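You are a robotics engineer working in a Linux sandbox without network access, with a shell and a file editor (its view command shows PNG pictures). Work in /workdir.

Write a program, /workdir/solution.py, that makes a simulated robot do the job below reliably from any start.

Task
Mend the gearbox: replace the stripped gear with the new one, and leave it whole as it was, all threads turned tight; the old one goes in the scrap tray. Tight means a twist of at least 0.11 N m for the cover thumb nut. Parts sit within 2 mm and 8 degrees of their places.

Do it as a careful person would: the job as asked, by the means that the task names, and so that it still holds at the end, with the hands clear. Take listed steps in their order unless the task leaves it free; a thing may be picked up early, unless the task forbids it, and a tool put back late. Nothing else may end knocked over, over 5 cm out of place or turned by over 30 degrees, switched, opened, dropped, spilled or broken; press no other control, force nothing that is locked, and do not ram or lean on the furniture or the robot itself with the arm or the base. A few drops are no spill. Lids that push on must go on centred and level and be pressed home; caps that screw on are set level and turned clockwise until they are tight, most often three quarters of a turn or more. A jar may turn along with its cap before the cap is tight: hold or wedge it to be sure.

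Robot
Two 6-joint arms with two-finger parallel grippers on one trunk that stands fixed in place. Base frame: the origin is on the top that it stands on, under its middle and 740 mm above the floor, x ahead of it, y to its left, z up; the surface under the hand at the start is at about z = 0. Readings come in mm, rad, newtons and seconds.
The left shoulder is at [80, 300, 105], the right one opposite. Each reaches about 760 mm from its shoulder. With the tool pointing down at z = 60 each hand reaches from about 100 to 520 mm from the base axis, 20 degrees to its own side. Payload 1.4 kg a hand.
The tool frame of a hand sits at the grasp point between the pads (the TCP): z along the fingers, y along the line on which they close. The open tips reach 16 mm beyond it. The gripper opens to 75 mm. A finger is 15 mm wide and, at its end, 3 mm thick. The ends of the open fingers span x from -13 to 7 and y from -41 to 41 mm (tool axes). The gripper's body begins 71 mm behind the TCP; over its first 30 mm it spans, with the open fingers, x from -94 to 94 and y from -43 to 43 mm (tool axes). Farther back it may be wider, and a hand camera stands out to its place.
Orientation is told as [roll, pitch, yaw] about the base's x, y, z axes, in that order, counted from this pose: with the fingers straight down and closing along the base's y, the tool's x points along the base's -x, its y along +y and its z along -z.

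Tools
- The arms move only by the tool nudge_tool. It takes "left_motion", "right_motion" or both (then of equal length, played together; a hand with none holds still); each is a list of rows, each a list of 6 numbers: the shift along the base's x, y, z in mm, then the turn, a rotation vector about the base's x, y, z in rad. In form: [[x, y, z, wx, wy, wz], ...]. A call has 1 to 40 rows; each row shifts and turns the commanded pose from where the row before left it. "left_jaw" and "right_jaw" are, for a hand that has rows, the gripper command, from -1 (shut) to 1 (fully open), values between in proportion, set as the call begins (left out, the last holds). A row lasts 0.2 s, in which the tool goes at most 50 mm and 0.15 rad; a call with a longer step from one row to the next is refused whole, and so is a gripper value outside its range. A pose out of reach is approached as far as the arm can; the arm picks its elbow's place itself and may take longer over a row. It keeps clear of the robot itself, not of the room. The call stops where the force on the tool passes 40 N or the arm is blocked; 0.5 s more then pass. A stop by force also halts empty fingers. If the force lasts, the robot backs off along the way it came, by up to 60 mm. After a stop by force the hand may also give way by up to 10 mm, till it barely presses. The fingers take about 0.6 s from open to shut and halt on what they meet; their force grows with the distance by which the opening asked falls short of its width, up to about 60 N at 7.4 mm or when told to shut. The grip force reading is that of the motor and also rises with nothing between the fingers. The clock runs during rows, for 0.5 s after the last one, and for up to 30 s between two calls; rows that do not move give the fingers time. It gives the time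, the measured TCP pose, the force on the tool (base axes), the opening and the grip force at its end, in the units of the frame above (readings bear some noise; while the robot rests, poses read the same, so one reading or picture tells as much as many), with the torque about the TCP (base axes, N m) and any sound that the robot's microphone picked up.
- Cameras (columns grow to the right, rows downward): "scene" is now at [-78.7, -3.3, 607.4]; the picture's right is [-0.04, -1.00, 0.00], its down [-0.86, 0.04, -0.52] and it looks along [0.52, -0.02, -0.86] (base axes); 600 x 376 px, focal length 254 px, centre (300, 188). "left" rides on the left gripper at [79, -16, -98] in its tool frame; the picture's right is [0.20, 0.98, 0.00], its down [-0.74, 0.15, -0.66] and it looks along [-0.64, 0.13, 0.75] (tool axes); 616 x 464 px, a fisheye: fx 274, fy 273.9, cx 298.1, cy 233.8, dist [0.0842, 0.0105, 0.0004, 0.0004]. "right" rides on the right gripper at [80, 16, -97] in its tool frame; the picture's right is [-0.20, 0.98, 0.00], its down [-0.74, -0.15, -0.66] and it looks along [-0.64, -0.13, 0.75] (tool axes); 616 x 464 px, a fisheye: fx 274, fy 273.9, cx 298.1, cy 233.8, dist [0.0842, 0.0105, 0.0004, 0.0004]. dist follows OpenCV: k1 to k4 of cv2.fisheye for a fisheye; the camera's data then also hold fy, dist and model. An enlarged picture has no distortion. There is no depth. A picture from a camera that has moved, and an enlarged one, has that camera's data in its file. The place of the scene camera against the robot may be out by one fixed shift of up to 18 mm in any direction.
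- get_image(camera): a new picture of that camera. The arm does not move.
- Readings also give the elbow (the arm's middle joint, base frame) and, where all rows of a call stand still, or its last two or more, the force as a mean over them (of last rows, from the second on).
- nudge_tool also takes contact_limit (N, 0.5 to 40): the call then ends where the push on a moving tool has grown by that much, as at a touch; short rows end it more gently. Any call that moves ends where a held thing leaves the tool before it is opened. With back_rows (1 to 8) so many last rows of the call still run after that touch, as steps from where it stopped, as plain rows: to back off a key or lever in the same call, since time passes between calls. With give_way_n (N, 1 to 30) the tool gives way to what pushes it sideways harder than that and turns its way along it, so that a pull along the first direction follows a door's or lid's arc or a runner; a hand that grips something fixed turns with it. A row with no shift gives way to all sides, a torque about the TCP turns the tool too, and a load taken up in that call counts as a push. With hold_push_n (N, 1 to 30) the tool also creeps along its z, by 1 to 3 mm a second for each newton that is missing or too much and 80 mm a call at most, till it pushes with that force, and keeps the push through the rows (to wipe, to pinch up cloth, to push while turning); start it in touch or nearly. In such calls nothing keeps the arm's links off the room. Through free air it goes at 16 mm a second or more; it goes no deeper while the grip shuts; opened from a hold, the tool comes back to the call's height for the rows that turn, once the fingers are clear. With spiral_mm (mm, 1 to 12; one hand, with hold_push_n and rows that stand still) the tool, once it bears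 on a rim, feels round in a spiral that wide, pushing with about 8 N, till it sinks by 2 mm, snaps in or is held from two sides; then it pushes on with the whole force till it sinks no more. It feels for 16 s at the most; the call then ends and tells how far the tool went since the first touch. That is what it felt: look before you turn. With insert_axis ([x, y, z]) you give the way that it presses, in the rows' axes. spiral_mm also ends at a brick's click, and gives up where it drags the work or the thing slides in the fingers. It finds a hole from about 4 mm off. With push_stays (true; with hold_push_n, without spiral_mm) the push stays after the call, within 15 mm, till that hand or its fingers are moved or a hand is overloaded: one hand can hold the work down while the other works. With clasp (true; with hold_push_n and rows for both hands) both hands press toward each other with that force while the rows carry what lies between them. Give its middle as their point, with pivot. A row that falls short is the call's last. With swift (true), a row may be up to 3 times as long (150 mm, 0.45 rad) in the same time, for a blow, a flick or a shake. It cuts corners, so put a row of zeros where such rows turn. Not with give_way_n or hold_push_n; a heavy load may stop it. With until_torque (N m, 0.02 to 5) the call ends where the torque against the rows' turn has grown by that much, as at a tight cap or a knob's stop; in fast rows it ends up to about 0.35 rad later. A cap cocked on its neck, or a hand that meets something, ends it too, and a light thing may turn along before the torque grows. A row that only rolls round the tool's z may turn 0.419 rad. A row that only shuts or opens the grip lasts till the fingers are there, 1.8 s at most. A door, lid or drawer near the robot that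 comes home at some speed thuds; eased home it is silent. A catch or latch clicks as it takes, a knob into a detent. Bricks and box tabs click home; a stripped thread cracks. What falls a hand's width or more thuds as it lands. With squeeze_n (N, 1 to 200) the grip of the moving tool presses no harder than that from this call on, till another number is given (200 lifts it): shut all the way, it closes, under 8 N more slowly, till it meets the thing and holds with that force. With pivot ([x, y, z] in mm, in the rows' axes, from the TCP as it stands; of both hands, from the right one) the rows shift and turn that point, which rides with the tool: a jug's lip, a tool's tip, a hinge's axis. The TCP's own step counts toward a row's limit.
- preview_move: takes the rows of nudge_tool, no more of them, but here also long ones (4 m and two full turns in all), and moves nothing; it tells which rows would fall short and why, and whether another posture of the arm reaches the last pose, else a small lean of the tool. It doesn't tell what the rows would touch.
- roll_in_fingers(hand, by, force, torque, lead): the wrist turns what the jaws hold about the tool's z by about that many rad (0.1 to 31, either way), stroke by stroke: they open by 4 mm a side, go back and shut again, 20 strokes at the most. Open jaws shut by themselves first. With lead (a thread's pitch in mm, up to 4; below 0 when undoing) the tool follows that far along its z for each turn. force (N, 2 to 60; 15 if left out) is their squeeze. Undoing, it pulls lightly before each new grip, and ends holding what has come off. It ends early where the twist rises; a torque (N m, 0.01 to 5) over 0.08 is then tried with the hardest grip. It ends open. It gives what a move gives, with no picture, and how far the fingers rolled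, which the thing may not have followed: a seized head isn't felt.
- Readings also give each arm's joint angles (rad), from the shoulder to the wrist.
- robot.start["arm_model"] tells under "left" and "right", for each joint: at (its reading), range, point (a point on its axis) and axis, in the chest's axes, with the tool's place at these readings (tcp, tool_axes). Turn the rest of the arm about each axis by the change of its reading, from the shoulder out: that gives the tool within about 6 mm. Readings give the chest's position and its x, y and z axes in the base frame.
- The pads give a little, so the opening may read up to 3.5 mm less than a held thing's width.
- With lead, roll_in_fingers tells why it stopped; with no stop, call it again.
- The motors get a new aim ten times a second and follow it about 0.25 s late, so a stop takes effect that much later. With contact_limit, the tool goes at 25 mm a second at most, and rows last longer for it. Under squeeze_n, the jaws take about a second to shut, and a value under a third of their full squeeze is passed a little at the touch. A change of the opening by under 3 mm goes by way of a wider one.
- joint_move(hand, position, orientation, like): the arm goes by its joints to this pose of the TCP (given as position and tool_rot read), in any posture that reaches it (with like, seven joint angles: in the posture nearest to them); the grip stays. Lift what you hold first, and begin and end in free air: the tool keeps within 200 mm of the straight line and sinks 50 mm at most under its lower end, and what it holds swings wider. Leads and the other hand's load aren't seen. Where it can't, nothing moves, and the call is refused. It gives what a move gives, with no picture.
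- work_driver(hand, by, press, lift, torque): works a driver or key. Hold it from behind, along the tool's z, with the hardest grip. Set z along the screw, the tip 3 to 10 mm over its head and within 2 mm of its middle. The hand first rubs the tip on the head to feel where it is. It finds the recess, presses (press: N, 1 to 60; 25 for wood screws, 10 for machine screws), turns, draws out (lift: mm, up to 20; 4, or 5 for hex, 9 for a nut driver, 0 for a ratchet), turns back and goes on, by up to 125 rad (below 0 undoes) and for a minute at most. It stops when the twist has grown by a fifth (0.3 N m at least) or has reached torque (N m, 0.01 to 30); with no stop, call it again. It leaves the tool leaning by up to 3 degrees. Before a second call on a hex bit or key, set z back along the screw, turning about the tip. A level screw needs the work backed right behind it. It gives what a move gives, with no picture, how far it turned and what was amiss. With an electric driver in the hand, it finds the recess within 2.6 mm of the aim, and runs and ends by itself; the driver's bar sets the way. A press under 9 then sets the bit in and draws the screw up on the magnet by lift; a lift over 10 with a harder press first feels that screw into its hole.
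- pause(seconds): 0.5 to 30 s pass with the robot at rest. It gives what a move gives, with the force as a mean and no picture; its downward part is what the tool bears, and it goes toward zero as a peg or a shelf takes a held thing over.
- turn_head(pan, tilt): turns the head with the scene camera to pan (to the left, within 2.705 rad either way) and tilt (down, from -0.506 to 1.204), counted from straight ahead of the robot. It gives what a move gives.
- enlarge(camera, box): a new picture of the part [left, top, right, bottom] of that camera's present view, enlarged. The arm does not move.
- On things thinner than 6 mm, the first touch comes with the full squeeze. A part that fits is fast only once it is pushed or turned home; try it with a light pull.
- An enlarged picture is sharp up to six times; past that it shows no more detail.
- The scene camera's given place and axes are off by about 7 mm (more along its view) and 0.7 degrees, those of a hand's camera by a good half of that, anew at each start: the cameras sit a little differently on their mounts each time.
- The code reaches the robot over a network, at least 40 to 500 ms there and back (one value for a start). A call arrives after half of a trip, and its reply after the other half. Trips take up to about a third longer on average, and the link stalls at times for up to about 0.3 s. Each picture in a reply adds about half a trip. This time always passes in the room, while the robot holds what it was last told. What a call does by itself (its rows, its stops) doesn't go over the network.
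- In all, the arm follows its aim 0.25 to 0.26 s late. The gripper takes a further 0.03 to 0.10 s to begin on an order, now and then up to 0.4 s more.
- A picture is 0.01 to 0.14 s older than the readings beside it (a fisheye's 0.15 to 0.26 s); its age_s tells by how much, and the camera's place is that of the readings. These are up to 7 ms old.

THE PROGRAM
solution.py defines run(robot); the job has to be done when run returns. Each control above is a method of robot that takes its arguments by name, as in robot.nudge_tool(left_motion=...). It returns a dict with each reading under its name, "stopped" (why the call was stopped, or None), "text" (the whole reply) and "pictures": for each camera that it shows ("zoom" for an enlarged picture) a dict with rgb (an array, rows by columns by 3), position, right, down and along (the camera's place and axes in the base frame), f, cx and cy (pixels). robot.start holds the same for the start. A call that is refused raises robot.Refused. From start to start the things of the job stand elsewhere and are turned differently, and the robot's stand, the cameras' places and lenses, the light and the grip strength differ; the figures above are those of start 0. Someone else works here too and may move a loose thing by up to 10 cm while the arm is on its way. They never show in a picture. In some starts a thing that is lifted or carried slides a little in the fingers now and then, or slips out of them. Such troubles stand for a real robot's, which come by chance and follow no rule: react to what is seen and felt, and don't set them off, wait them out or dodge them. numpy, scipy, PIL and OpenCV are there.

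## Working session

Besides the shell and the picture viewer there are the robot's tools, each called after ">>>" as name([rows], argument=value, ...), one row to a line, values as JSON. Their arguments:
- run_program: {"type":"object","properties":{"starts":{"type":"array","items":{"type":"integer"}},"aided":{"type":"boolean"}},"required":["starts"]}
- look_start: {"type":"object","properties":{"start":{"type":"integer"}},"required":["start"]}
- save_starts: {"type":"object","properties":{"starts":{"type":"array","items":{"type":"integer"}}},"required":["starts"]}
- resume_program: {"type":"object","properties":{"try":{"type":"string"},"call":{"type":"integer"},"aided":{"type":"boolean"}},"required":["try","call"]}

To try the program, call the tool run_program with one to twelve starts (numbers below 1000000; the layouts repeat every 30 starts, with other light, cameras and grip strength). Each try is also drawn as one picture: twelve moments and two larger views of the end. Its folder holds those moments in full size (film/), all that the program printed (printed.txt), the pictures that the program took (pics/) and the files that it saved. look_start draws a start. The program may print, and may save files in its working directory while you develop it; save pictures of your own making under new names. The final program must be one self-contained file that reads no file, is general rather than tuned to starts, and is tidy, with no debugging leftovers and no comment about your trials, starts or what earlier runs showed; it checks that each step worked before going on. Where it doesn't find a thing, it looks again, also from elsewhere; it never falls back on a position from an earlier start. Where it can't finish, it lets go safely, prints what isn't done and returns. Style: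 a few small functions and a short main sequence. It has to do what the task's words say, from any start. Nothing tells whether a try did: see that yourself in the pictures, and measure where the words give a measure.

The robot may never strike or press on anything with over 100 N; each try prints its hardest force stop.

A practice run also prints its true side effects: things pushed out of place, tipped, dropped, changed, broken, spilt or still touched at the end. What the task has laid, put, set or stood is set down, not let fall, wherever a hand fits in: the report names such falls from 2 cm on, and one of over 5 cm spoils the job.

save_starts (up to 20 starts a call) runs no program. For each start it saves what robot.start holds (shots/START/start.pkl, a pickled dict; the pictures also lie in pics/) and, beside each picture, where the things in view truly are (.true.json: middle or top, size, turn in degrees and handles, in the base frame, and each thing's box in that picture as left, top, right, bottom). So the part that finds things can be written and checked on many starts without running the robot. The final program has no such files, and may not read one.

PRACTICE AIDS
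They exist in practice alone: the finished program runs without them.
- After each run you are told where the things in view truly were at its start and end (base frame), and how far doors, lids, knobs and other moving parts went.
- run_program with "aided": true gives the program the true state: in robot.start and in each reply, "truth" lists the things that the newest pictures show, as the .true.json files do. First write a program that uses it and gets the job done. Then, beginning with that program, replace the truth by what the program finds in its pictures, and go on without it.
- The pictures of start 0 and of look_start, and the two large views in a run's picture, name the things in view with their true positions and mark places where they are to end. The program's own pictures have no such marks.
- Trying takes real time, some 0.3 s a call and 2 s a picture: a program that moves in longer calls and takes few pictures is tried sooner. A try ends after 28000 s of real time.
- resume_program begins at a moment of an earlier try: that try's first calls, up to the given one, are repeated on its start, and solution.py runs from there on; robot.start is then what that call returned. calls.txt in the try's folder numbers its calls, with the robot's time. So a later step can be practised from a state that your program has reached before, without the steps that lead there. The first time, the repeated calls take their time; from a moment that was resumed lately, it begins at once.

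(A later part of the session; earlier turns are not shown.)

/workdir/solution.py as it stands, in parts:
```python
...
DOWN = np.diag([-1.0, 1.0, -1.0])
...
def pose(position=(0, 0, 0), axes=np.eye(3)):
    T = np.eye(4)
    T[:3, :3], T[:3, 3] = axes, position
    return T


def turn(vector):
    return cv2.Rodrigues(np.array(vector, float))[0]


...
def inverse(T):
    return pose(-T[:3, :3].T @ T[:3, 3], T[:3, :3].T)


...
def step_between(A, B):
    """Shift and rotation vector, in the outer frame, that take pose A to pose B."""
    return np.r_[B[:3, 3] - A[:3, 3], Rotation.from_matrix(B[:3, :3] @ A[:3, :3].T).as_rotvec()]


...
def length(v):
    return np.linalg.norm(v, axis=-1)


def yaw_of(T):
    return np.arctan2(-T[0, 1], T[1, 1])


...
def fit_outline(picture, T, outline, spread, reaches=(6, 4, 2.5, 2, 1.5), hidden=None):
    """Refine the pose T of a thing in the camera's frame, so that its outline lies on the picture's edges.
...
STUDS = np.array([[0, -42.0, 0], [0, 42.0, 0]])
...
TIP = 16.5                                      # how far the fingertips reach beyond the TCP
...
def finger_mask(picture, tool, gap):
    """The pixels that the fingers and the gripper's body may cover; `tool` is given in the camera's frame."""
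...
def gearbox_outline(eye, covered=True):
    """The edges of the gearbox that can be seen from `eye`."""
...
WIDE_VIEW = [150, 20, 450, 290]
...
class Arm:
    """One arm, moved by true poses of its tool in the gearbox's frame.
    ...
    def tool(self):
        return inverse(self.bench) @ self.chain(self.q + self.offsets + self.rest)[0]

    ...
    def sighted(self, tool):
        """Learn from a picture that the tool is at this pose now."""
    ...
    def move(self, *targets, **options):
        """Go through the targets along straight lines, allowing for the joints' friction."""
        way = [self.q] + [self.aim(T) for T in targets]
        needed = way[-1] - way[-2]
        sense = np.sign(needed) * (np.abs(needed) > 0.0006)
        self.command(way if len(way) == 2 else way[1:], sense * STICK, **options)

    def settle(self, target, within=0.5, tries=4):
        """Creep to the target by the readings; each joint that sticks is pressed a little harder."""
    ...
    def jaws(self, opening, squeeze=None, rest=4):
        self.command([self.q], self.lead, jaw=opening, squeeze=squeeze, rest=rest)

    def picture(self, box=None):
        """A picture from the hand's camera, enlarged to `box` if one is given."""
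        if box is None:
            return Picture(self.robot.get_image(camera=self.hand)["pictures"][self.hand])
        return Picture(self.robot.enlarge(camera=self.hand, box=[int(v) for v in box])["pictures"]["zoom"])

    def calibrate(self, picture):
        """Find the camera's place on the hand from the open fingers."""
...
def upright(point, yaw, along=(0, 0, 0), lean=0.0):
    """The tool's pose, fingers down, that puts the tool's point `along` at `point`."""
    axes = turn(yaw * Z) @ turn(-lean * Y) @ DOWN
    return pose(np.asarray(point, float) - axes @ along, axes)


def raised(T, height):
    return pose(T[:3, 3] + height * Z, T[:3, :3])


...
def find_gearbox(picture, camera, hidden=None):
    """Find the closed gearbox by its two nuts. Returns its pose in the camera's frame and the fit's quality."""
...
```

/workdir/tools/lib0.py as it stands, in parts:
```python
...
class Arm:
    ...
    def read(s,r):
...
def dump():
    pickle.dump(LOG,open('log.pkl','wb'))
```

```bash
cd /workdir; cat exp.py tools/devrun.py tools/dev.py tools/ba.py tools/mont.py build.sh
```

```text
def look(a,covered=True,box=WIDE_VIEW):
    p=a.picture(box);before=a.tool
    hidden=finger_mask(p,inverse(a.camera),a.gap)
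    T,sh=fit_outline(p,inverse(a.tool@a.camera),lambda e:gearbox_outline(e,covered),[3,3,3,.015,.015,.015],(10,6,4,2.5,2,1.5),hidden)
    if sh>.4:a.sighted(inverse(T)@inverse(a.camera))
    note('look',round(sh,2),deg(step_between(before,a.tool)));return p
def servo(a,T,covered=True,within=.6,n=3):
    for i in range(n):
        a.settle(T);note(' settled',deg(step_between(T,a.tool)));look(a,covered)
        e=step_between(T,a.tool);note(' err',deg(e))
        if length(e[:2])<within and abs(e[2])<1: break
def begin(robot):
    a=Arm(robot,'right');c=np.array(robot.things('gear cover')[0][1])*[1,1,0]
    a.move(upright(c+[0,-90,145],np.pi/2),jaw=75)
    p=a.picture(WIDE_VIEW);note(a.calibrate(p))
    cam=a.tool@a.camera;T,sh=find_gearbox(p,cam,finger_mask(p,inverse(a.camera),a.gap));note('lock',sh)
    G=cam@T;a.first_bench=pose(G[:3,3]*[1,1,0],turn(Z*yaw_of(G)));a.sighted(inverse(T)@inverse(a.camera));state(a)
    return a
GX=1.0
def run(robot):
    robot=Spy(robot);a=begin(robot)
    nut=STUDS[0];z=94.5
    at=lambda z,yaw:upright(nut+z*Z,np.radians(yaw),(GX,0,TIP))
    a.move(at(z+8,20),jaw=28);servo(a,at(z+8,20))
    a.move(at(z+8,110));look(a);a.move(at(z+8,20));look(a)
    for i in range(12):
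        a.move(at(z-7.5,20));servo(a,at(z-7.5,20),n=2);state(a,'at')
        a.jaws(0,20);state(a,'grip')
        a.move(*[at(z-7.5+.3*k,20+30*k) for k in range(1,5)]);state(a,'turned')
        a.move(at(z-7.5+6,140));state(a,'pulled');look(a);note(robot.things('nut'))
        if a.tool[2,3]-TIP>z-7.5+4.5+0.0 and i>0 and False: break
        t=robot.things('nut');nz=max(n[1][2] for n in t);z=nz+7.5
        a.move(at(z-7.5,140));a.jaws(28);state(a,'open')
        a.move(*[at(z-7.5,140-30*k) for k in range(1,5)])
        if i==5: break
# development wrapper: records every reply and keeps notes
import pickle as _pickle, time as _time
np.set_printoptions(precision=2,suppress=True,linewidth=200)
_NOTES=open('notes.txt','w')
_LOG=[]
def note(*a):
    print(f'[{_CALLS[0]}]',*a,file=_NOTES,flush=True)
_CALLS=[0]
class Spy:
    def __init__(s,robot): s._r=robot;s.start=robot.start;s.Refused=robot.Refused;s.truth=robot.start.get('truth')
    def __getattr__(s,name):
        def call(**kw):
            r=getattr(s._r,name)(**kw);_CALLS[0]+=1
            if r.get('truth') is not None: s.truth=r['truth']
            std=('stopped','text','time_s','truth','pictures','chest position','chest axes','head pan, tilt','arm_model')
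            ex={k:v for k,v in r.items() if k not in std and not k.startswith(('left_','right_')) and 'joints allow' not in k}
            if name=='nudge_tool' and (ex or r['stopped']): note('   !!',r['stopped'],ex)
            return r
        return call
    def things(s,*names):
        return [(t['name'],t['centre'],t['yaw'],t['tilt']) for t in s.truth or [] if 'centre' in t and 'tilt' in t and any(n in t['name'] for n in names)]
def deg(e): return np.r_[e[:3],np.degrees(e[3:])]
def state(a,tag=''):
    T=a.tool;note(tag,'t',a.reply['time_s'],'p',T[:3,3],'rpy',np.degrees(Rotation.from_matrix(T[:3,:3]@DOWN).as_euler('xyz')),'F',a.force,'T',a.torque,'gap',a.gap,a.reply[a.hand+'_gripper_force'],'lead',np.degrees(a.lead))
def save_state(name,obj): _pickle.dump(obj,open(name+'.pkl','wb'))
import glob, json, pickle, os, sys
import numpy as np, cv2
np.set_printoptions(precision=2,suppress=True,linewidth=220)
def load_src(g, upto='99'):
    for f in sorted(glob.glob('/workdir/src/*.py')):
        if os.path.basename(f)[:2]<=upto: exec(compile(open(f).read(),f,'exec'),g)
def loadpic(png):
    d=json.load(open(png[:-4]+'.json'));d['rgb']=cv2.imread(png)[...,::-1].copy();return d
def draw(pic,uvs,scale=2,crop=None):
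    im=cv2.resize(pic.rgb[...,::-1].astype(np.uint8),None,fx=scale,fy=scale,interpolation=cv2.INTER_CUBIC)
    cols=[(0,0,255),(255,0,255),(0,255,255),(255,255,0),(0,255,0)]
    for k,uv in enumerate(uvs):
        for p in (np.asarray(uv).reshape(-1,2)+.5)*scale-.5:
            if np.all(np.abs(p)<1e4): cv2.circle(im,(int(p[0]*16),int(p[1]*16)),16,cols[k%5],-1,cv2.LINE_AA,4)
    if crop is not None: im=im[int(crop[1]*scale):int(crop[3]*scale),int(crop[0]*scale):int(crop[2]*scale)]
    return im
def grid(ims,cols,out='/workdir/view/a.png'):
    h=max(i.shape[0] for i in ims);w=max(i.shape[1] for i in ims);rows=(len(ims)+cols-1)//cols
    m=np.zeros((h*rows,w*min(cols,len(ims)),3),np.uint8)
    for k,i in enumerate(ims): m[k//cols*h:k//cols*h+i.shape[0],k%cols*w:k%cols*w+i.shape[1]]=i
    cv2.imwrite(out,m)
def label(im,t):
    im=np.ascontiguousarray(im);cv2.putText(im,t,(4,16),0,.5,(0,0,255),1,cv2.LINE_AA);return im
def plot(series,w=280,h=220,title='',lines=False):
    im=np.full((h,w,3),255,np.uint8)
    xs=np.concatenate([np.ravel(s[0]) for s in series]);ys=np.concatenate([np.ravel(s[1]) for s in series])
    x0,x1,y0,y1=xs.min(),xs.max()+1e-9,ys.min(),ys.max()+1e-9
    f=lambda x,y:(int(10+(x-x0)/(x1-x0)*(w-20)),int(h-20-(y-y0)/(y1-y0)*(h-45)))
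    if y0<0<y1: cv2.line(im,f(x0,0),f(x1,0),(200,200,200))
    if x0<0<x1: cv2.line(im,f(0,y0),f(0,y1),(200,200,200))
    for s,c in zip(series,[(0,0,220),(220,0,0),(0,150,0),(0,0,0),(200,0,200),(0,180,220)]):
        P=[f(x,y) for x,y in zip(*s)]
        for p in P: cv2.circle(im,p,2,c,-1)
        if lines:
            for p,q in zip(P,P[1:]): cv2.line(im,p,q,c)
    cv2.putText(im,f'{title} y[{y0:.2f},{y1:.2f}]',(3,14),0,.42,(0,0,0));cv2.putText(im,f'x[{x0:.2f},{x1:.2f}]',(3,h-4),0,.42,(0,0,0))
    return im
import numpy as np
from scipy.optimize import least_squares
def bundle(g,views,P,free,model,iters=4,reach=(3,2.5,2,2),spread=None,prior=None):
    """views: list of [pic,T,extra]; model(eye,P,extra)->(rows,visible mask)"""
    find_edges,carry,twist,inverse=g['find_edges'],g['carry'],g['twist'],g['inverse']
    nf=len(free)
    for it in range(iters):
        H=np.eye(nf)*1e-2;b=np.zeros(nf);keep=[];allr=[]
        for v in views:
            p,T,ex=v;eye=inverse(T)[:3,3]
            rows,m=model(eye,P,ex);at=p.pixel(carry(T,rows[:,:3]));m=m&p.holds(at,3);rows=rows[m]
            at,n,off,st=find_edges(p,T,rows,reach[min(it,len(reach)-1)])
            w=np.clip((st-4)/12,0,1)/(1+(off/(1.5 if it<2 else .8))**2)**2
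            A=np.column_stack([np.sum((p.pixel(carry(T@twist(1e-4*e),rows[:,:3]))-at)*n,1)/1e-4 for e in np.eye(6)])
            B=[]
            for k in free:
                Q=dict(P);Q[k]+=1e-4;r2=model(eye,Q,ex)[0]
                if len(r2)!=len(m): Q[k]-=2e-4;r2=model(eye,Q,ex)[0];sg=-1
                else: sg=1
                B.append(sg*np.sum((p.pixel(carry(T,r2[m][:,:3]))-at)*n,1)/1e-4)
            B=np.array(B).T
            AA=A.T*w@A+np.diag(1/np.array(spread if spread is not None else [10,10,10,.1,.1,.1])**2);AB=A.T*w@B;Ar=A.T*w@off
            H+=B.T*w@B-AB.T@np.linalg.solve(AA,AB);b+=B.T*w@off-AB.T@np.linalg.solve(AA,Ar)
            keep.append((AA,AB,Ar));allr.append((off,st))
        d=np.linalg.solve(H,b)
        for k,x in zip(free,d):P[k]+=x
        for v,(AA,AB,Ar) in zip(views,keep): v[1]=v[1]@twist(np.linalg.solve(AA,Ar-AB@d))
        o=np.concatenate([a for a,_ in allr]);s=np.concatenate([a for _,a in allr])
        print('it',it,'median |off|',np.median(np.abs(o[s>12])).round(3),'n',(s>12).sum(),len(s))
    sd=np.sqrt(np.diag(np.linalg.inv(H)))*.4
    print(', '.join(f'{k}={P[k]:.2f}±{e:.2f}' for k,e in zip(free,sd)))
import sys
from PIL import Image, ImageDraw
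def mont(files,out,cols=3,scale=1.0,crop=None):
    ims=[Image.open(f).convert('RGB') for f in files]
    if crop: ims=[i.crop(crop) for i in ims]
    if scale!=1: ims=[i.resize((int(i.width*scale),int(i.height*scale)),Image.LANCZOS) for i in ims]
    w=max(i.width for i in ims);h=max(i.height for i in ims)
    rows=(len(ims)+cols-1)//cols
    m=Image.new('RGB',(w*min(cols,len(ims)),h*rows))
    for k,(i,f) in enumerate(zip(ims,files)):
        ImageDraw.Draw(i).text((3,3),f.split('/')[-1],fill=(255,0,0))
        m.paste(i,((k%cols)*w,(k//cols)*h))
    m.save(out)
if __name__=='__main__':
    mont(sys.argv[4:],sys.argv[1],int(sys.argv[2]),float(sys.argv[3]))
#!/bin/bash
cat src/[1-5]*.py tools/devrun.py exp.py > solution.py
```

```bash
cd /workdir; ls runs/010_start0; python3 tools/mont.py view/a.png 3 0.75 runs/010_start0/pics/{002,017,023,028,121,126}_zoom.png; tail -5 runs/010_start0/calls.txt
```

```text
calls.txt
film
film.png
notes.txt
pics
printed.txt
solution.py
101 177.5 s nudge_tool
102 177.8 s enlarge
103 179.7 s nudge_tool
104 181.7 s nudge_tool
105 186.0 s nudge_tool
```

View /workdir/view/a.png

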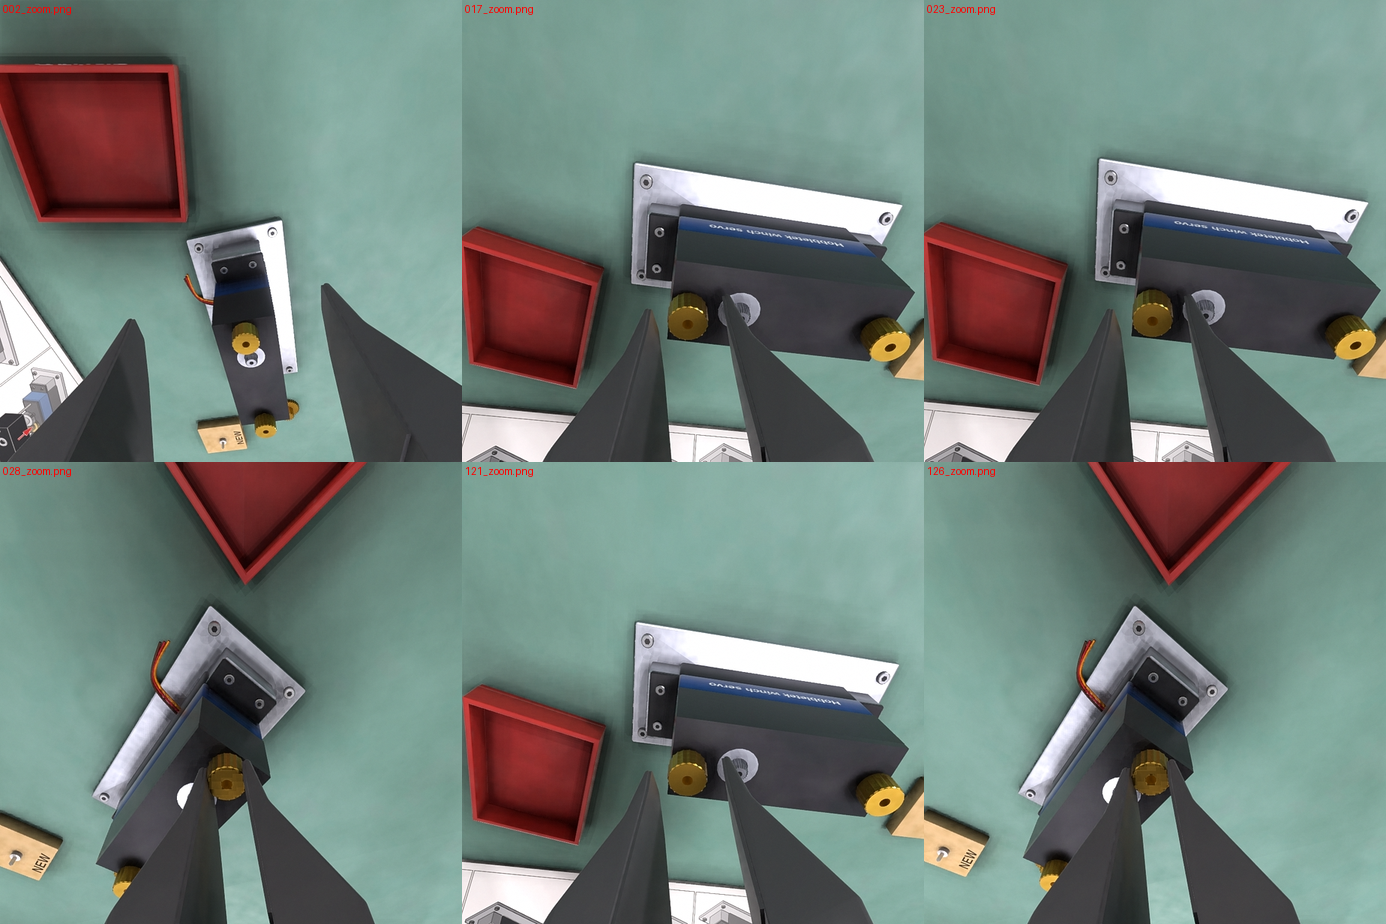

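```bash
cd /workdir; cat > tools/devrun.py <<'EOF'
# development wrapper: records replies, pictures and checkpoints
import pickle as _pickle, time as _time, traceback as _tb
np.set_printoptions(precision=2,suppress=True,linewidth=200)
_NOTES=open('notes.txt','w')
_CALLS=[0]
_SPY=[None]
def note(*a):
    print(f'[{_CALLS[0]}]',*a,file=_NOTES,flush=True)
class Spy:
    def __init__(s,robot): s._r=robot;s.start=robot.start;s.Refused=robot.Refused;s.truth=robot.start.get('truth');_SPY[0]=s
    def __getattr__(s,name):
        def call(**kw):
            r=getattr(s._r,name)(**kw);_CALLS[0]+=1
            if r.get('truth') is not None: s.truth=r['truth']
            std=('stopped','text','time_s','truth','pictures','chest position','chest axes','head pan, tilt','arm_model')
            ex={k:v for k,v in r.items() if k not in std and not k.startswith(('left_','right_')) and 'joints allow' not in k}
            if name=='nudge_tool' and (ex or r['stopped']): note('   !!',r['stopped'],ex)
            s.last=r
            return r
        return call
    def things(s,*names):
        return [(t['name'],t['centre'],t['yaw'],t['tilt']) for t in s.truth or [] if 'centre' in t and 'tilt' in t and any(n in t['name'] for n in names)]
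def deg(e): return np.r_[e[:3],np.degrees(e[3:])]
def state(a,tag=''):
    T=a.tool;note(tag,'t',a.reply['time_s'],'p',T[:3,3],'rpy',np.degrees(Rotation.from_matrix(T[:3,:3]@DOWN).as_euler('xyz')),'F',a.force,'T',a.torque,'gap',a.gap,a.reply[a.hand+'_gripper_force'])
def save_state(name,obj): _pickle.dump(obj,open(name+'.pkl','wb'))
_SHOTS=open('shots.pkl','wb')
_picture=Arm.picture
def _logged_picture(a,*args,**kw):
    p=_picture(a,*args,**kw);d=dict(list(_SPY[0].last['pictures'].values())[-1]);d['rgb']=cv2.imencode('.png',np.asarray(d['rgb'],np.uint8))[1]
    _pickle.dump(dict(call=_CALLS[0],data=d,hand=a.hand,tool=a.tool,camera=a.camera,gap=a.gap,q=a.q,bench=a.bench,truth=_SPY[0].truth),_SHOTS);_SHOTS.flush()
    return p
Arm.picture=_logged_picture
def checkpoint(a,**more):
    d={k:v for k,v in a.__dict__.items() if k!='robot'};d['reply']={k:v for k,v in a.reply.items() if k!='pictures'}
    save_state(f'cp{_CALLS[0]}',(_CALLS[0],d,more));note('CHECKPOINT',list(more))
def restore(robot,blob):
    import base64
    n,d,more=_pickle.loads(base64.b64decode(blob));_CALLS[0]=n
    a=Arm.__new__(Arm);a.__dict__.update(d);a.robot=robot
    return a,more
EOF
cat > build.sh <<'EOF'
#!/bin/bash
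# usage: build.sh [checkpoint.pkl]
cat src/[1-5]*.py tools/devrun.py > solution.py
if [ -n "$1" ]; then echo "BLOB='$(base64 -w0 $1)'" >> solution.py; else echo "BLOB=None" >> solution.py; fi
cat exp.py >> solution.py
python3 -c "import ast;ast.parse(open('solution.py').read())"
EOF
cat >> tools/dev.py <<'EOF'
def shots(run):
    out=[];f=open(glob.glob(f'/workdir/runs/{run}*/shots.pkl')[0],'rb')
    while True:
        try: s=pickle.load(f)
        except Exception: break
        s['data']['rgb']=cv2.imdecode(s['data']['rgb'],1);out.append(s)
    return out
EOF
cat > exp.py <<'EOF'
def look(a,covered=True,box=WIDE_VIEW):
    p=a.picture(box);before=a.tool
    hidden=finger_mask(p,inverse(a.camera),a.gap)
    T,sh=fit_outline(p,inverse(a.tool@a.camera),lambda e:gearbox_outline(e,covered),[3,3,3,.015,.015,.015],(10,6,4,2.5,2,1.5),hidden)
    if sh>.4:a.sighted(inverse(T)@inverse(a.camera))
    note('look',round(sh,2),deg(step_between(before,a.tool)));return p
def servo(a,T,covered=True,within=.6,n=3):
    for i in range(n):
        a.settle(T);look(a,covered)
        e=step_between(T,a.tool);note(' err',deg(e))
        if length(e[:2])<within and abs(e[2])<1: break
def begin(robot):
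    a=Arm(robot,'right');c=np.array(robot.things('gear cover')[0][1])*[1,1,0]
    a.move(upright(c+[0,-90,145],np.pi/2),jaw=75)
    p=a.picture(WIDE_VIEW);note(a.calibrate(p))
    cam=a.tool@a.camera;T,sh=find_gearbox(p,cam,finger_mask(p,inverse(a.camera),a.gap));note('lock',sh)
    G=cam@T;a.first_bench=pose(G[:3,3]*[1,1,0],turn(Z*yaw_of(G)));a.sighted(inverse(T)@inverse(a.camera));state(a)
    return a
GX=1.0
def unscrew(a,nut,y0,y1):
    robot=a.robot;z=87.0
    at=lambda z,yaw:upright(nut+z*Z,np.radians(yaw),(GX,0,TIP))
    sweep=lambda z,a0,a1,dz=0:[at(z+dz*k,a0+(a1-a0)*k) for k in np.linspace(0,1,7)[1:]]
    a.move(at(z+16,y1),jaw=28);look(a)
    a.move(at(z+16,(y0+y1)/2));look(a);a.move(at(z+16,y0));look(a)
    for i in range(30):
        a.move(at(z,y0));a.settle(at(z,y0),1.0,2)
        if i%2==0: look(a);note(robot.things('nut'))
        state(a,'at')
        a.jaws(0,20,rest=1)
        a.move(*sweep(z,y0,y1,.5));state(a,'turned');z0=a.tool[2,3]
        a.move(raised(a.tool,7));state(a,'pulled')
        if a.tool[2,3]-z0>3.5: return i
        z+=.45
        a.move(at(z,y1),jaw=28,rest=3)
        a.move(*sweep(z,y1,y0)[:-1])
def run(robot):
    robot=Spy(robot);a=begin(robot)
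    note('strokes',unscrew(a,STUDS[0],-60,120));look(a);note(robot.things('nut'));checkpoint(a)
    a.move(raised(a.tool,15));look(a);note(robot.things('nut'));a.picture([250,100,380,230]);checkpoint(a)
    a.move(upright([0,-20,125],np.pi/2));look(a);a.picture([250,100,380,230]);checkpoint(a)
EOF
./build.sh
```

```text
(no output)
```

>>> run_program(starts=[0], aided=true)

```text
start 0: the program ran to its end; ended at 268 s after 109 calls; force stops 0; side effects: winch nut1 is still touched; picture: runs/011_start0/film.png
truly, at the start (base frame, mm): new gear middle [318.0, 23.0, 7.0], turned -5.0 degrees; steel output gear middle [337.0, -128.0, 73.0], turned -90.0 degrees; gear cover middle [337.0, -108.0, 64.0], turned -90.0 degrees; cover thumb nut middle [337.0, -66.0, 87.0], turned -90.0 degrees; cover thumb nut middle [337.0, -150.0, 87.0], turned -90.0 degrees; scrap tray top [404.0, -248.0, 4.0], turned -12.0 degrees; yellow signal plug middle [415.0, 289.0, 5.0], turned -90.0 degrees; white signal plug middle [415.0, 335.0, 5.0], turned -90.0 degrees; yellow signal plug middle [415.0, 245.0, 5.0], turned -90.0 degrees; scrap tray middle [404.0, -248.0, 11.0], turned -12.0 degrees; white signal plug middle [415.0, 379.0, 5.0], turned -90.0 degrees; yellow signal lead middle [314.0, 267.0, 2.0]; white signal lead middle [314.0, 357.0, 2.0]; red signal plug middle [415.0, 425.0, 5.0], turned -90.0 degrees; servo leaflet middle [610.0, -220.0, 133.0], turned -91.0 degrees; spare gear block middle [397.0, 52.0, 12.0], turned -90.0 degrees
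truly, at the end (base frame, mm): new gear middle [318.0, 23.0, 7.0], turned -5.0 degrees; steel output gear middle [337.0, -128.0, 73.0], turned -90.0 degrees; gear cover middle [337.0, -108.0, 64.0], turned -90.0 degrees; cover thumb nut middle [337.0, -66.0, 87.0], turned -90.0 degrees; cover thumb nut middle [337.0, -134.0, 108.0], turned -113.0 degrees; scrap tray top [404.0, -248.0, 4.0], turned -12.0 degrees; yellow signal plug middle [415.0, 289.0, 5.0], turned -90.0 degrees; white signal plug middle [415.0, 335.0, 5.0], turned -90.0 degrees; yellow signal plug middle [415.0, 245.0, 5.0], turned -90.0 degrees; white signal plug middle [415.0, 379.0, 5.0], turned -90.0 degrees; yellow signal lead middle [314.0, 267.0, 2.0]; white signal lead middle [314.0, 357.0, 2.0]; red signal plug middle [415.0, 425.0, 5.0], turned -90.0 degrees; scrap tray middle [404.0, -248.0, 11.0], turned -12.0 degrees; spare gear block middle [397.0, 52.0, 12.0], turned -90.0 degrees; servo leaflet middle [610.0, -220.0, 133.0], turned -91.0 degrees
```

```bash
cd /workdir; cut -c1-200 runs/011_start0/notes.txt | grep -v "look\| at t" | tail -32; ls runs/011_start0 runs/011_start0/pics/*.png | tail -22
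```

```text
[21] pulled t 50.6 p [ -2.49 -40.5  103.63] rpy [ -0.04  -0.48 119.05] F [-2.7 -1.9 -8.8] T [ 0.   -0.11  0.02] gap 14.2 17.2
[26] [('cover thumb nut', [337.0, -66.0, 87.0], -90.0, 0), ('cover thumb nut', [337.0, -150.0, 88.0], -85.0, 0)]
[28] turned t 69.7 p [ -1.63 -40.4  103.53] rpy [ -0.25  -0.18 119.16] F [5.1 3.4 1.3] T [-0.02  0.09 -0.07] gap 14.3 16.6
[29] pulled t 71.1 p [ -1.82 -42.39 103.85] rpy [  0.09  -0.24 118.87] F [-3.4 -3.2 -4.2] T [-0.05 -0.1  -0.06] gap 14.3 15.5
[36] turned t 90.7 p [ -0.44 -42.29 105.15] rpy [ -0.03   0.23 119.56] F [4.7 2.6 1.1] T [ 0.1  -0.04 -0.07] gap 14.3 16.1
[37] pulled t 92.1 p [ -1.25 -43.49 105.45] rpy [  0.26   0.23 119.44] F [-2.8 -1.4 -9.2] T [-0.05 -0.11 -0.06] gap 14.3 17.0
[42] [('cover thumb nut', [337.0, -66.0, 87.0], -90.0, 0), ('cover thumb nut', [337.0, -150.0, 89.0], -84.0, 0)]
[44] turned t 111.3 p [ -0.99 -41.61 104.95] rpy [ -0.09  -0.03 119.04] F [3.6 2.2 0.7] T [ 0.15  0.   -0.07] gap 14.1 16.7
[45] pulled t 112.7 p [ -1.49 -43.1  105.15] rpy [  0.08  -0.03 118.87] F [-1.5 -1.9 -3. ] T [-0.04 -0.07 -0.03] gap 14.1 17.2
[51] turned t 131.3 p [ -0.19 -42.9  105.66] rpy [ -0.03   0.25 118.75] F [5.1 2.3 1.4] T [ 0.1  -0.01 -0.06] gap 14.2 16.0
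[52] pulled t 132.7 p [ -0.7  -44.5  106.06] rpy [  0.2    0.37 118.75] F [-1.2 -2.  -8.7] T [-0.11 -0.1  -0.02] gap 14.2 16.4
[57] [('cover thumb nut', [337.0, -66.0, 87.0], -90.0, 0), ('cover thumb nut', [337.0, -150.0, 90.0], -85.0, 0)]
[59] turned t 152.2 p [ -0.31 -42.05 106.16] rpy [ -0.46   0.   119.08] F [5.8 3.1 2. ] T [-0.05  0.15 -0.09] gap 14.1 16.3
[60] pulled t 153.7 p [ -0.71 -43.24 106.26] rpy [ -0.17   0.   118.96] F [-1.  -1.  -7.4] T [-0.09 -0.11 -0.02] gap 14.1 16.1
[67] turned t 173.4 p [ -1.03 -40.45 106.85] rpy [ -0.57  -0.45 118.97] F [5.7 3.8 2.6] T [-0.04  0.21 -0.06] gap 14.0 16.4
[68] pulled t 174.8 p [ -1.33 -42.73 107.45] rpy [ -0.28  -0.46 118.79] F [ -3.7  -2.9 -11.3] T [-0.05 -0.15 -0.1 ] gap 14.0 16.6
[74] [('cover thumb nut', [337.0, -66.0, 87.0], -90.0, 0), ('cover thumb nut', [337.0, -150.0, 90.0], -85.0, 0)]
[76] turned t 195.3 p [ -1.63 -40.6  107.5 ] rpy [ -0.46  -0.69 120.1 ] F [4.7 2.  1.9] T [-0.04  0.2  -0.08] gap 14.0 16.3
[77] pulled t 196.8 p [ -2.13 -42.09 108.01] rpy [ -0.07  -0.81 119.98] F [-1.7 -0.6 -5.9] T [-0.05 -0.1  -0.07] gap 14.0 15.9
[84] turned t 216.5 p [ -0.73 -42.3  107.61] rpy [ -0.35  -0.18 120.03] F [5.4 3.6 1.8] T [-0.13  0.11 -0.1 ] gap 14.2 16.5
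[85] pulled t 217.9 p [ -0.82 -44.19 107.83] rpy [ -0.07  -0.18 119.97] F [-3.4 -2.3 -5.3] T [-0.05 -0.12 -0.06] gap 14.2 16.7
[91] [('cover thumb nut', [337.0, -66.0, 87.0], -90.0, 0), ('cover thumb nut', [337.0, -150.0, 91.0], -83.0, 0)]
[93] turned t 238.4 p [ -0.4  -41.64 108.98] rpy [ -0.39  -0.15 119.67] F [4.5 2.1 2.5] T [ 0.09  0.1  -0.08] gap 14.3 16.7
[94] pulled t 239.9 p [ -0.7  -43.23 109.09] rpy [ -0.1   -0.16 119.44] F [-2.4 -1.7 -4.6] T [-0.04 -0.11 -0.06] gap 14.3 16.1
[101] turned t 259.5 p [ -1.5  -39.94 108.48] rpy [ -0.33  -0.79 119.28] F [4.6 2.3 0.7] T [ 0.07  0.04 -0.07] gap 14.2 16.3
[102] pulled t 261.0 p [ -2.1  -41.31 114.48] rpy [  0.01  -0.85 119.05] F [ 0.5 -0.1 -3.1] T [ 0.01 -0.08 -0.01] gap 14.2 16.4
[102] strokes 11
[103] [('cover thumb nut', [337.0, -66.0, 87.0], -90.0, 0), ('cover thumb nut', [336.0, -151.0, 98.0], -84.0, 0)]
[103] CHECKPOINT []
[105] [('cover thumb nut', [337.0, -66.0, 87.0], -90.0, 0), ('cover thumb nut', [336.0, -151.0, 112.0], -84.0, 0)]
[106] CHECKPOINT []
[109] CHECKPOINT []
runs/011_start0/pics/056_zoom.png
runs/011_start0/pics/076_zoom.png
runs/011_start0/pics/097_zoom.png
runs/011_start0/pics/117_zoom.png
runs/011_start0/pics/132_zoom.png
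runs/011_start0/pics/134_zoom.png
runs/011_start0/pics/135_zoom.png
runs/011_start0/pics/137_zoom.png
runs/011_start0/pics/138_zoom.png

runs/011_start0:
calls.txt
cp103.pkl
cp106.pkl
cp109.pkl
film
film.png
notes.txt
pics
printed.txt
shots.pkl
solution.py
```

```bash
cd /workdir; python3 tools/mont.py view/a.png 3 0.8 runs/011_start0/pics/{117,132,134,135,137,138}_zoom.png
```

```text
(no output)
```

View /workdir/view/a.png

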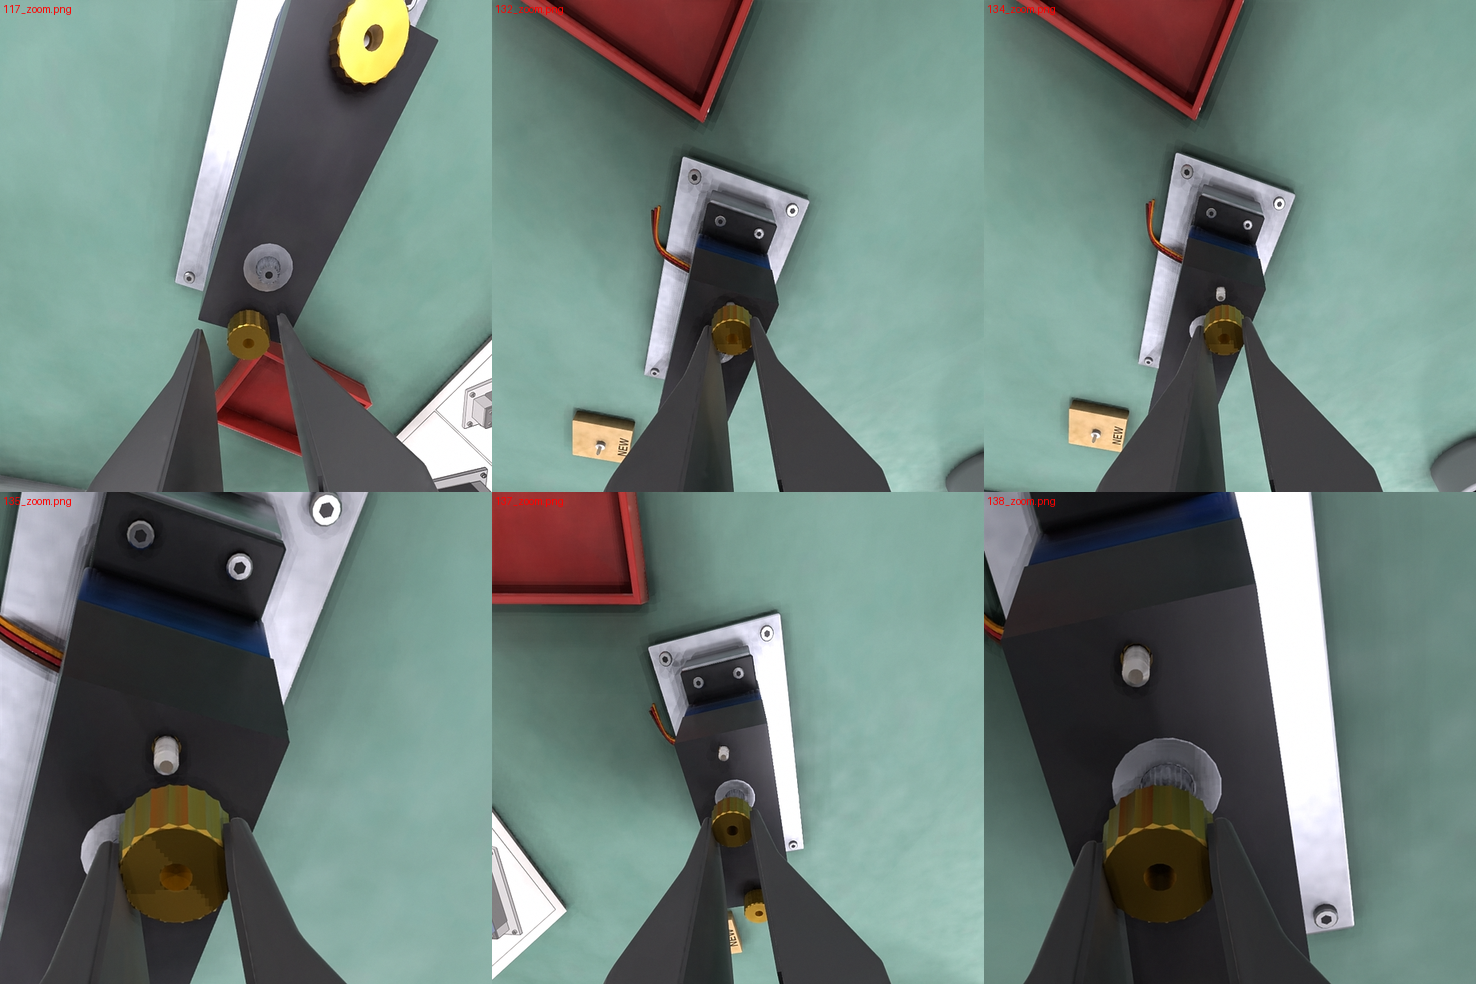

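```bash
cd /workdir; python3 - <<'EOF'
s=open('exp.py').read()
s=s[:s.index('def run(')]+'''
def put(a,xy,yaw,h,opening=28):
    at=lambda z:upright(np.r_[xy,z],np.radians(yaw),(GX,0,TIP))
    a.move(at(a.tool[2,3]-TIP));a.move(at(h+25));look(a);a.move(at(h+6));state(a,'above')
    a.move(at(h-6),contact_limit=4,pace=2);state(a,'touch')
    a.jaws(opening);state(a,'opened');a.move(at(h+25));look(a);note(a.robot.things('nut','cover'));a.move(at(112))
def run(robot):
    robot=Spy(robot);a,m=restore(robot,BLOB)
    put(a,(-75,-40),90,7)
    note('strokes',unscrew(a,STUDS[1],-50,130));a.move(raised(a.tool,15));checkpoint(a)
    put(a,(-75,0),90,7)
    at=lambda z,y=0:upright([0,y,z],np.pi/2,(GX,0,TIP))
    a.move(at(100),jaw=52);servo(a,at(100));a.picture([220,60,400,240]);checkpoint(a)
    a.move(at(64));servo(a,at(64),n=2);state(a,'at');a.jaws(0,30);state(a,'grip');look(a);checkpoint(a)
    for z in (68,74,84,94,104,114):
        a.move(at(z),pace=4);state(a,'lift');look(a,False);note(robot.things('gear'))
    checkpoint(a)
'''
open('exp.py','w').write(s)
EOF
./build.sh runs/011_start0/cp109.pkl
```

```text
(no output)
```

>>> resume_program(try="011_start0", call=109, aided=true)

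```text
start 0: the program ran to its end; ended at 635 s after 174 calls; force stops 0; side effects: winch cover is still touched; picture: runs/012_start0/film.png
truly, at the start (base frame, mm): new gear middle [318.0, 23.0, 7.0], turned -5.0 degrees; steel output gear middle [337.0, -128.0, 73.0], turned -90.0 degrees; gear cover middle [337.0, -108.0, 64.0], turned -90.0 degrees; cover thumb nut middle [337.0, -66.0, 87.0], turned -90.0 degrees; cover thumb nut middle [337.0, -150.0, 87.0], turned -90.0 degrees; scrap tray top [404.0, -248.0, 4.0], turned -12.0 degrees; yellow signal plug middle [415.0, 289.0, 5.0], turned -90.0 degrees; white signal plug middle [415.0, 335.0, 5.0], turned -90.0 degrees; yellow signal plug middle [415.0, 245.0, 5.0], turned -90.0 degrees; scrap tray middle [404.0, -248.0, 11.0], turned -12.0 degrees; white signal plug middle [415.0, 379.0, 5.0], turned -90.0 degrees; yellow signal lead middle [314.0, 267.0, 2.0]; white signal lead middle [314.0, 357.0, 2.0]; red signal plug middle [415.0, 425.0, 5.0], turned -90.0 degrees; servo leaflet middle [610.0, -220.0, 133.0], turned -91.0 degrees; spare gear block middle [397.0, 52.0, 12.0], turned -90.0 degrees
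truly, at the end (base frame, mm): black first gear middle [337.0, -91.0, 57.0], turned -90.0 degrees; new gear middle [318.0, 23.0, 7.0], turned -5.0 degrees; steel output gear middle [337.0, -128.0, 73.0], turned -90.0 degrees; gear cover middle [338.0, -109.0, 114.0], turned -90.0 degrees; cover thumb nut middle [263.0, -107.0, 7.0], turned 20.0 degrees; cover thumb nut middle [258.0, -153.0, 7.0], turned -113.0 degrees; stripped gear middle [337.0, -109.0, 62.0], turned -90.0 degrees; scrap tray top [404.0, -248.0, 4.0], turned -12.0 degrees; yellow signal plug middle [415.0, 289.0, 5.0], turned -90.0 degrees; white signal plug middle [415.0, 335.0, 5.0], turned -90.0 degrees; yellow signal plug middle [415.0, 245.0, 5.0], turned -90.0 degrees; white signal plug middle [415.0, 379.0, 5.0], turned -90.0 degrees; yellow signal lead middle [314.0, 267.0, 2.0]; white signal lead middle [314.0, 357.0, 2.0]; red signal plug middle [415.0, 425.0, 5.0], turned -90.0 degrees; scrap tray middle [404.0, -248.0, 11.0], turned -12.0 degrees
```

```bash
cd /workdir; cut -c1-220 runs/012_start0/notes.txt | grep -v " at t\|turned\|pulled" | sed -n '1,9p;22,100p'; ls runs/012_start0/pics/*.png | tail -16
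```

```text
[112] look 0.52 [-0.75 -1.24  0.95 -0.04  0.59 -0.  ]
[113] above t 269.1 p [-76.5  -39.69  29.  ] rpy [ 0.18  0.04 90.3 ] F [1.4 0.4 2.8] T [0.   0.12 0.02] gap 14.0 16.2
[114]    !! stopped in row 3 (right hand): the force on the tool changed by as much as was asked; the commanded pose now lies on the row's line, as far along as the tool got {'stopped in row 3 (right hand)': "the force o
[114] touch t 270.6 p [-78.08 -42.29  27.01] rpy [ 0.46  0.21 90.12] F [-1.8 -0.7  0.1] T [-0.02 -0.02  0.03] gap 14.0 16.8
[115] opened t 272.7 p [-77.88 -42.39  27.11] rpy [ 0.46  0.21 90.  ] F [-2.77 -1.92 -1.24] T [ 0.03  0.   -0.04] gap 28.0 0.1
[117] look 0.54 [ 0.28  0.87 -0.58 -0.36  0.07 -0.05]
[117] [('gear cover', [337.0, -108.0, 64.0], -90.0, 0), ('cover thumb nut', [337.0, -66.0, 87.0], -90.0, 0), ('cover thumb nut', [258.0, -153.0, 7.0], -113.0, 0)]
[120] look 0.63 [ 0.9  -0.09  0.45  0.24 -0.51 -0.02]
[122] look 0.83 [-1.26  1.9  -1.06  0.17  0.22  0.43]
[213] [('cover thumb nut', [337.0, -66.0, 91.0], -118.0, 0), ('cover thumb nut', [258.0, -153.0, 7.0], -113.0, 0)]
[230] look 0.88 [-1.68  1.32  0.14 -0.06  0.02  0.3 ]
[230] [('cover thumb nut', [337.0, -66.0, 92.0], -119.0, 0), ('cover thumb nut', [258.0, -153.0, 7.0], -113.0, 0)]
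[233] strokes 12
[234] CHECKPOINT []
[237] look 0.49 [ 0.14 -0.97  2.54 -0.28  0.25 -0.29]
[238] above t 572.0 p [-73.67   0.67  27.89] rpy [ 0.32 -0.23 89.69] F [ 0.4 -2.1  2. ] T [-0.03  0.07  0.03] gap 14.2 15.7
[239]    !! stopped in row 3 (right hand): the force on the tool changed by as much as was asked; the commanded pose now lies on the row's line, as far along as the tool got {'stopped in row 3 (right hand)': "the force o
[239] touch t 573.3 p [-73.45   0.36  26.9 ] rpy [ 0.55 -0.12 89.58] F [-0.9 -0.5  0. ] T [-0.03 -0.01  0.  ] gap 14.2 16.6
[240] opened t 575.4 p [-73.05   0.07  26.91] rpy [ 0.54 -0.12 89.46] F [-1.06 -0.83 -0.53] T [0.01 0.   0.02] gap 28.5 0.1
[242] look 0.48 [-0.03  0.41 -0.45 -0.07 -0.02  0.04]
[242] [('gear cover', [337.0, -108.0, 64.0], -90.0, 0), ('cover thumb nut', [263.0, -107.0, 7.0], 20.0, 0), ('cover thumb nut', [258.0, -153.0, 7.0], -113.0, 0)]
[249] look 0.81 [-0.23  0.98 -1.12  0.17 -0.24  0.16]
[249]  err [ 0.98  1.1  -0.55  0.14 -0.35  0.12]
[252] look 0.83 [ 0.7  -0.36 -0.24 -0.14  0.01 -0.08]
[252]  err [ 0.78 -0.06 -0.09 -0.11 -0.06 -0.03]
[257] look 0.84 [-0.19  0.41 -0.07  0.03 -0.13  0.06]
[257]  err [ 0.   -0.35 -0.75 -0.08  0.04 -0.03]
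[258] CHECKPOINT []
[264] look 0.8 [ 0.29 -1.28  0.42  0.04  0.11 -0.14]
[264]  err [ 0.61 -0.01  0.85  0.07 -0.08  0.01]
[269] look 0.79 [ 0.31 -0.11  0.1  -0.09 -0.01 -0.09]
[269]  err [ 0.62  0.46  0.44  0.03 -0.08 -0.13]
[270] grip t 614.8 p [ 0.34  1.25 79.94] rpy [-0.08 -0.03 89.75] F [1.62 0.8  1.35] T [0.04 0.1  0.03] gap 37.6 28.8
[271] look 0.78 [-0.37  0.08 -0.09 -0.07 -0.06  0.04]
[271] CHECKPOINT []
[272] lift t 617.8 p [ 0.71 -0.61 83.99] rpy [ 0.08  0.32 89.78] F [-1.4 -0.5 -2.6] T [ 0.05 -0.1  -0.05] gap 37.6 28.1
[273] look 0.41 [-0.32  2.04 -0.88  0.04  0.08  0.29]
[273] [('new gear', [318.0, 23.0, 7.0], -5.0, 0), ('steel output gear', [337.0, -128.0, 73.0], -90.0, 0), ('gear cover', [337.0, -108.0, 67.0], -90.0, 0), ('spare gear block', [397.0, 52.0, 12.0], -90.0, 0)]
[274] lift t 620.7 p [ 0.34  1.1  88.22] rpy [ 0.34  0.22 89.96] F [-0.9  0.  -3. ] T [ 0.02 -0.06 -0.06] gap 37.6 28.9
[275] look 0.45 [-0.02 -0.01 -0.27 -0.15 -0.14  0.02]
[275] [('new gear', [318.0, 23.0, 7.0], -5.0, 0), ('steel output gear', [337.0, -128.0, 73.0], -90.0, 0), ('gear cover', [337.0, -109.0, 72.0], -90.0, 0), ('stripped gear', [337.0, -109.0, 62.0], -90.0, 0), ('spare gear 
[276] lift t 623.9 p [ 0.8   0.64 98.26] rpy [ 0.32  0.48 89.87] F [-0.8 -0.5 -2.3] T [ 0.04 -0.06 -0.03] gap 37.6 29.4
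[277] look 0.42 [ 0.03 -0.1   0.06  0.12 -0.04 -0.01]
[277] [('new gear', [318.0, 23.0, 7.0], -5.0, 0), ('steel output gear', [337.0, -128.0, 73.0], -90.0, 0), ('gear cover', [338.0, -109.0, 83.0], -90.0, 0), ('stripped gear', [337.0, -109.0, 62.0], -90.0, 0), ('spare gear 
[278] lift t 627.0 p [  0.71   2.   108.8 ] rpy [ 0.17  0.3  90.26] F [-0.5  0.4 -3.1] T [ 0.03 -0.09 -0.06] gap 37.6 28.9
[279] look 0.4 [ 3.45 -0.74 -1.95 -0.12  1.62 -0.29]
[279] [('black first gear', [337.0, -91.0, 57.0], -90.0, 0), ('new gear', [318.0, 23.0, 7.0], -5.0, 0), ('steel output gear', [337.0, -128.0, 73.0], -90.0, 0), ('gear cover', [339.0, -109.0, 93.0], -90.0, 0), ('stripped 
[280] lift t 630.5 p [  0.95  -0.89 116.75] rpy [ 0.47  0.62 89.89] F [6.  6.1 1.8] T [ 0.05 -0.03 -0.05] gap 37.6 28.9
[281] look 0.4 [-2.69 -0.27  1.85  0.16 -1.36  0.06]
[281] [('black first gear', [337.0, -91.0, 57.0], -90.0, 0), ('new gear', [318.0, 23.0, 7.0], -5.0, 0), ('steel output gear', [337.0, -128.0, 73.0], -90.0, 0), ('gear cover', [335.0, -111.0, 103.0], -90.0, 1), ('stripped
[282] lift t 634.2 p [  1.36  -0.5  129.04] rpy [ 0.02  0.16 89.82] F [-4.6 -3.1 -2.6] T [ 0.   -0.08 -0.03] gap 37.6 28.5
[283] look 0.44 [-0.44  0.61  1.02  0.23 -0.21  0.17]
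[283] [('black first gear', [337.0, -91.0, 57.0], -90.0, 0), ('new gear', [318.0, 23.0, 7.0], -5.0, 0), ('steel output gear', [337.0, -128.0, 73.0], -90.0, 0), ('gear cover', [338.0, -109.0, 114.0], -90.0, 0), ('spare ge
[283] CHECKPOINT []
runs/012_start0/pics/273_zoom.png
runs/012_start0/pics/281_zoom.png
runs/012_start0/pics/286_zoom.png
runs/012_start0/pics/293_zoom.png
runs/012_start0/pics/296_zoom.png
runs/012_start0/pics/301_zoom.png
runs/012_start0/pics/302_zoom.png
runs/012_start0/pics/309_zoom.png
runs/012_start0/pics/314_zoom.png
runs/012_start0/pics/316_zoom.png
runs/012_start0/pics/318_zoom.png
runs/012_start0/pics/320_zoom.png
runs/012_start0/pics/322_zoom.png
runs/012_start0/pics/324_zoom.png
runs/012_start0/pics/326_zoom.png
runs/012_start0/pics/329_zoom.png
```

```bash
cd /workdir; python3 tools/mont.py view/a.png 3 0.8 runs/012_start0/pics/{302,316,320,324,326,329}_zoom.png
```

```text
(no output)
```

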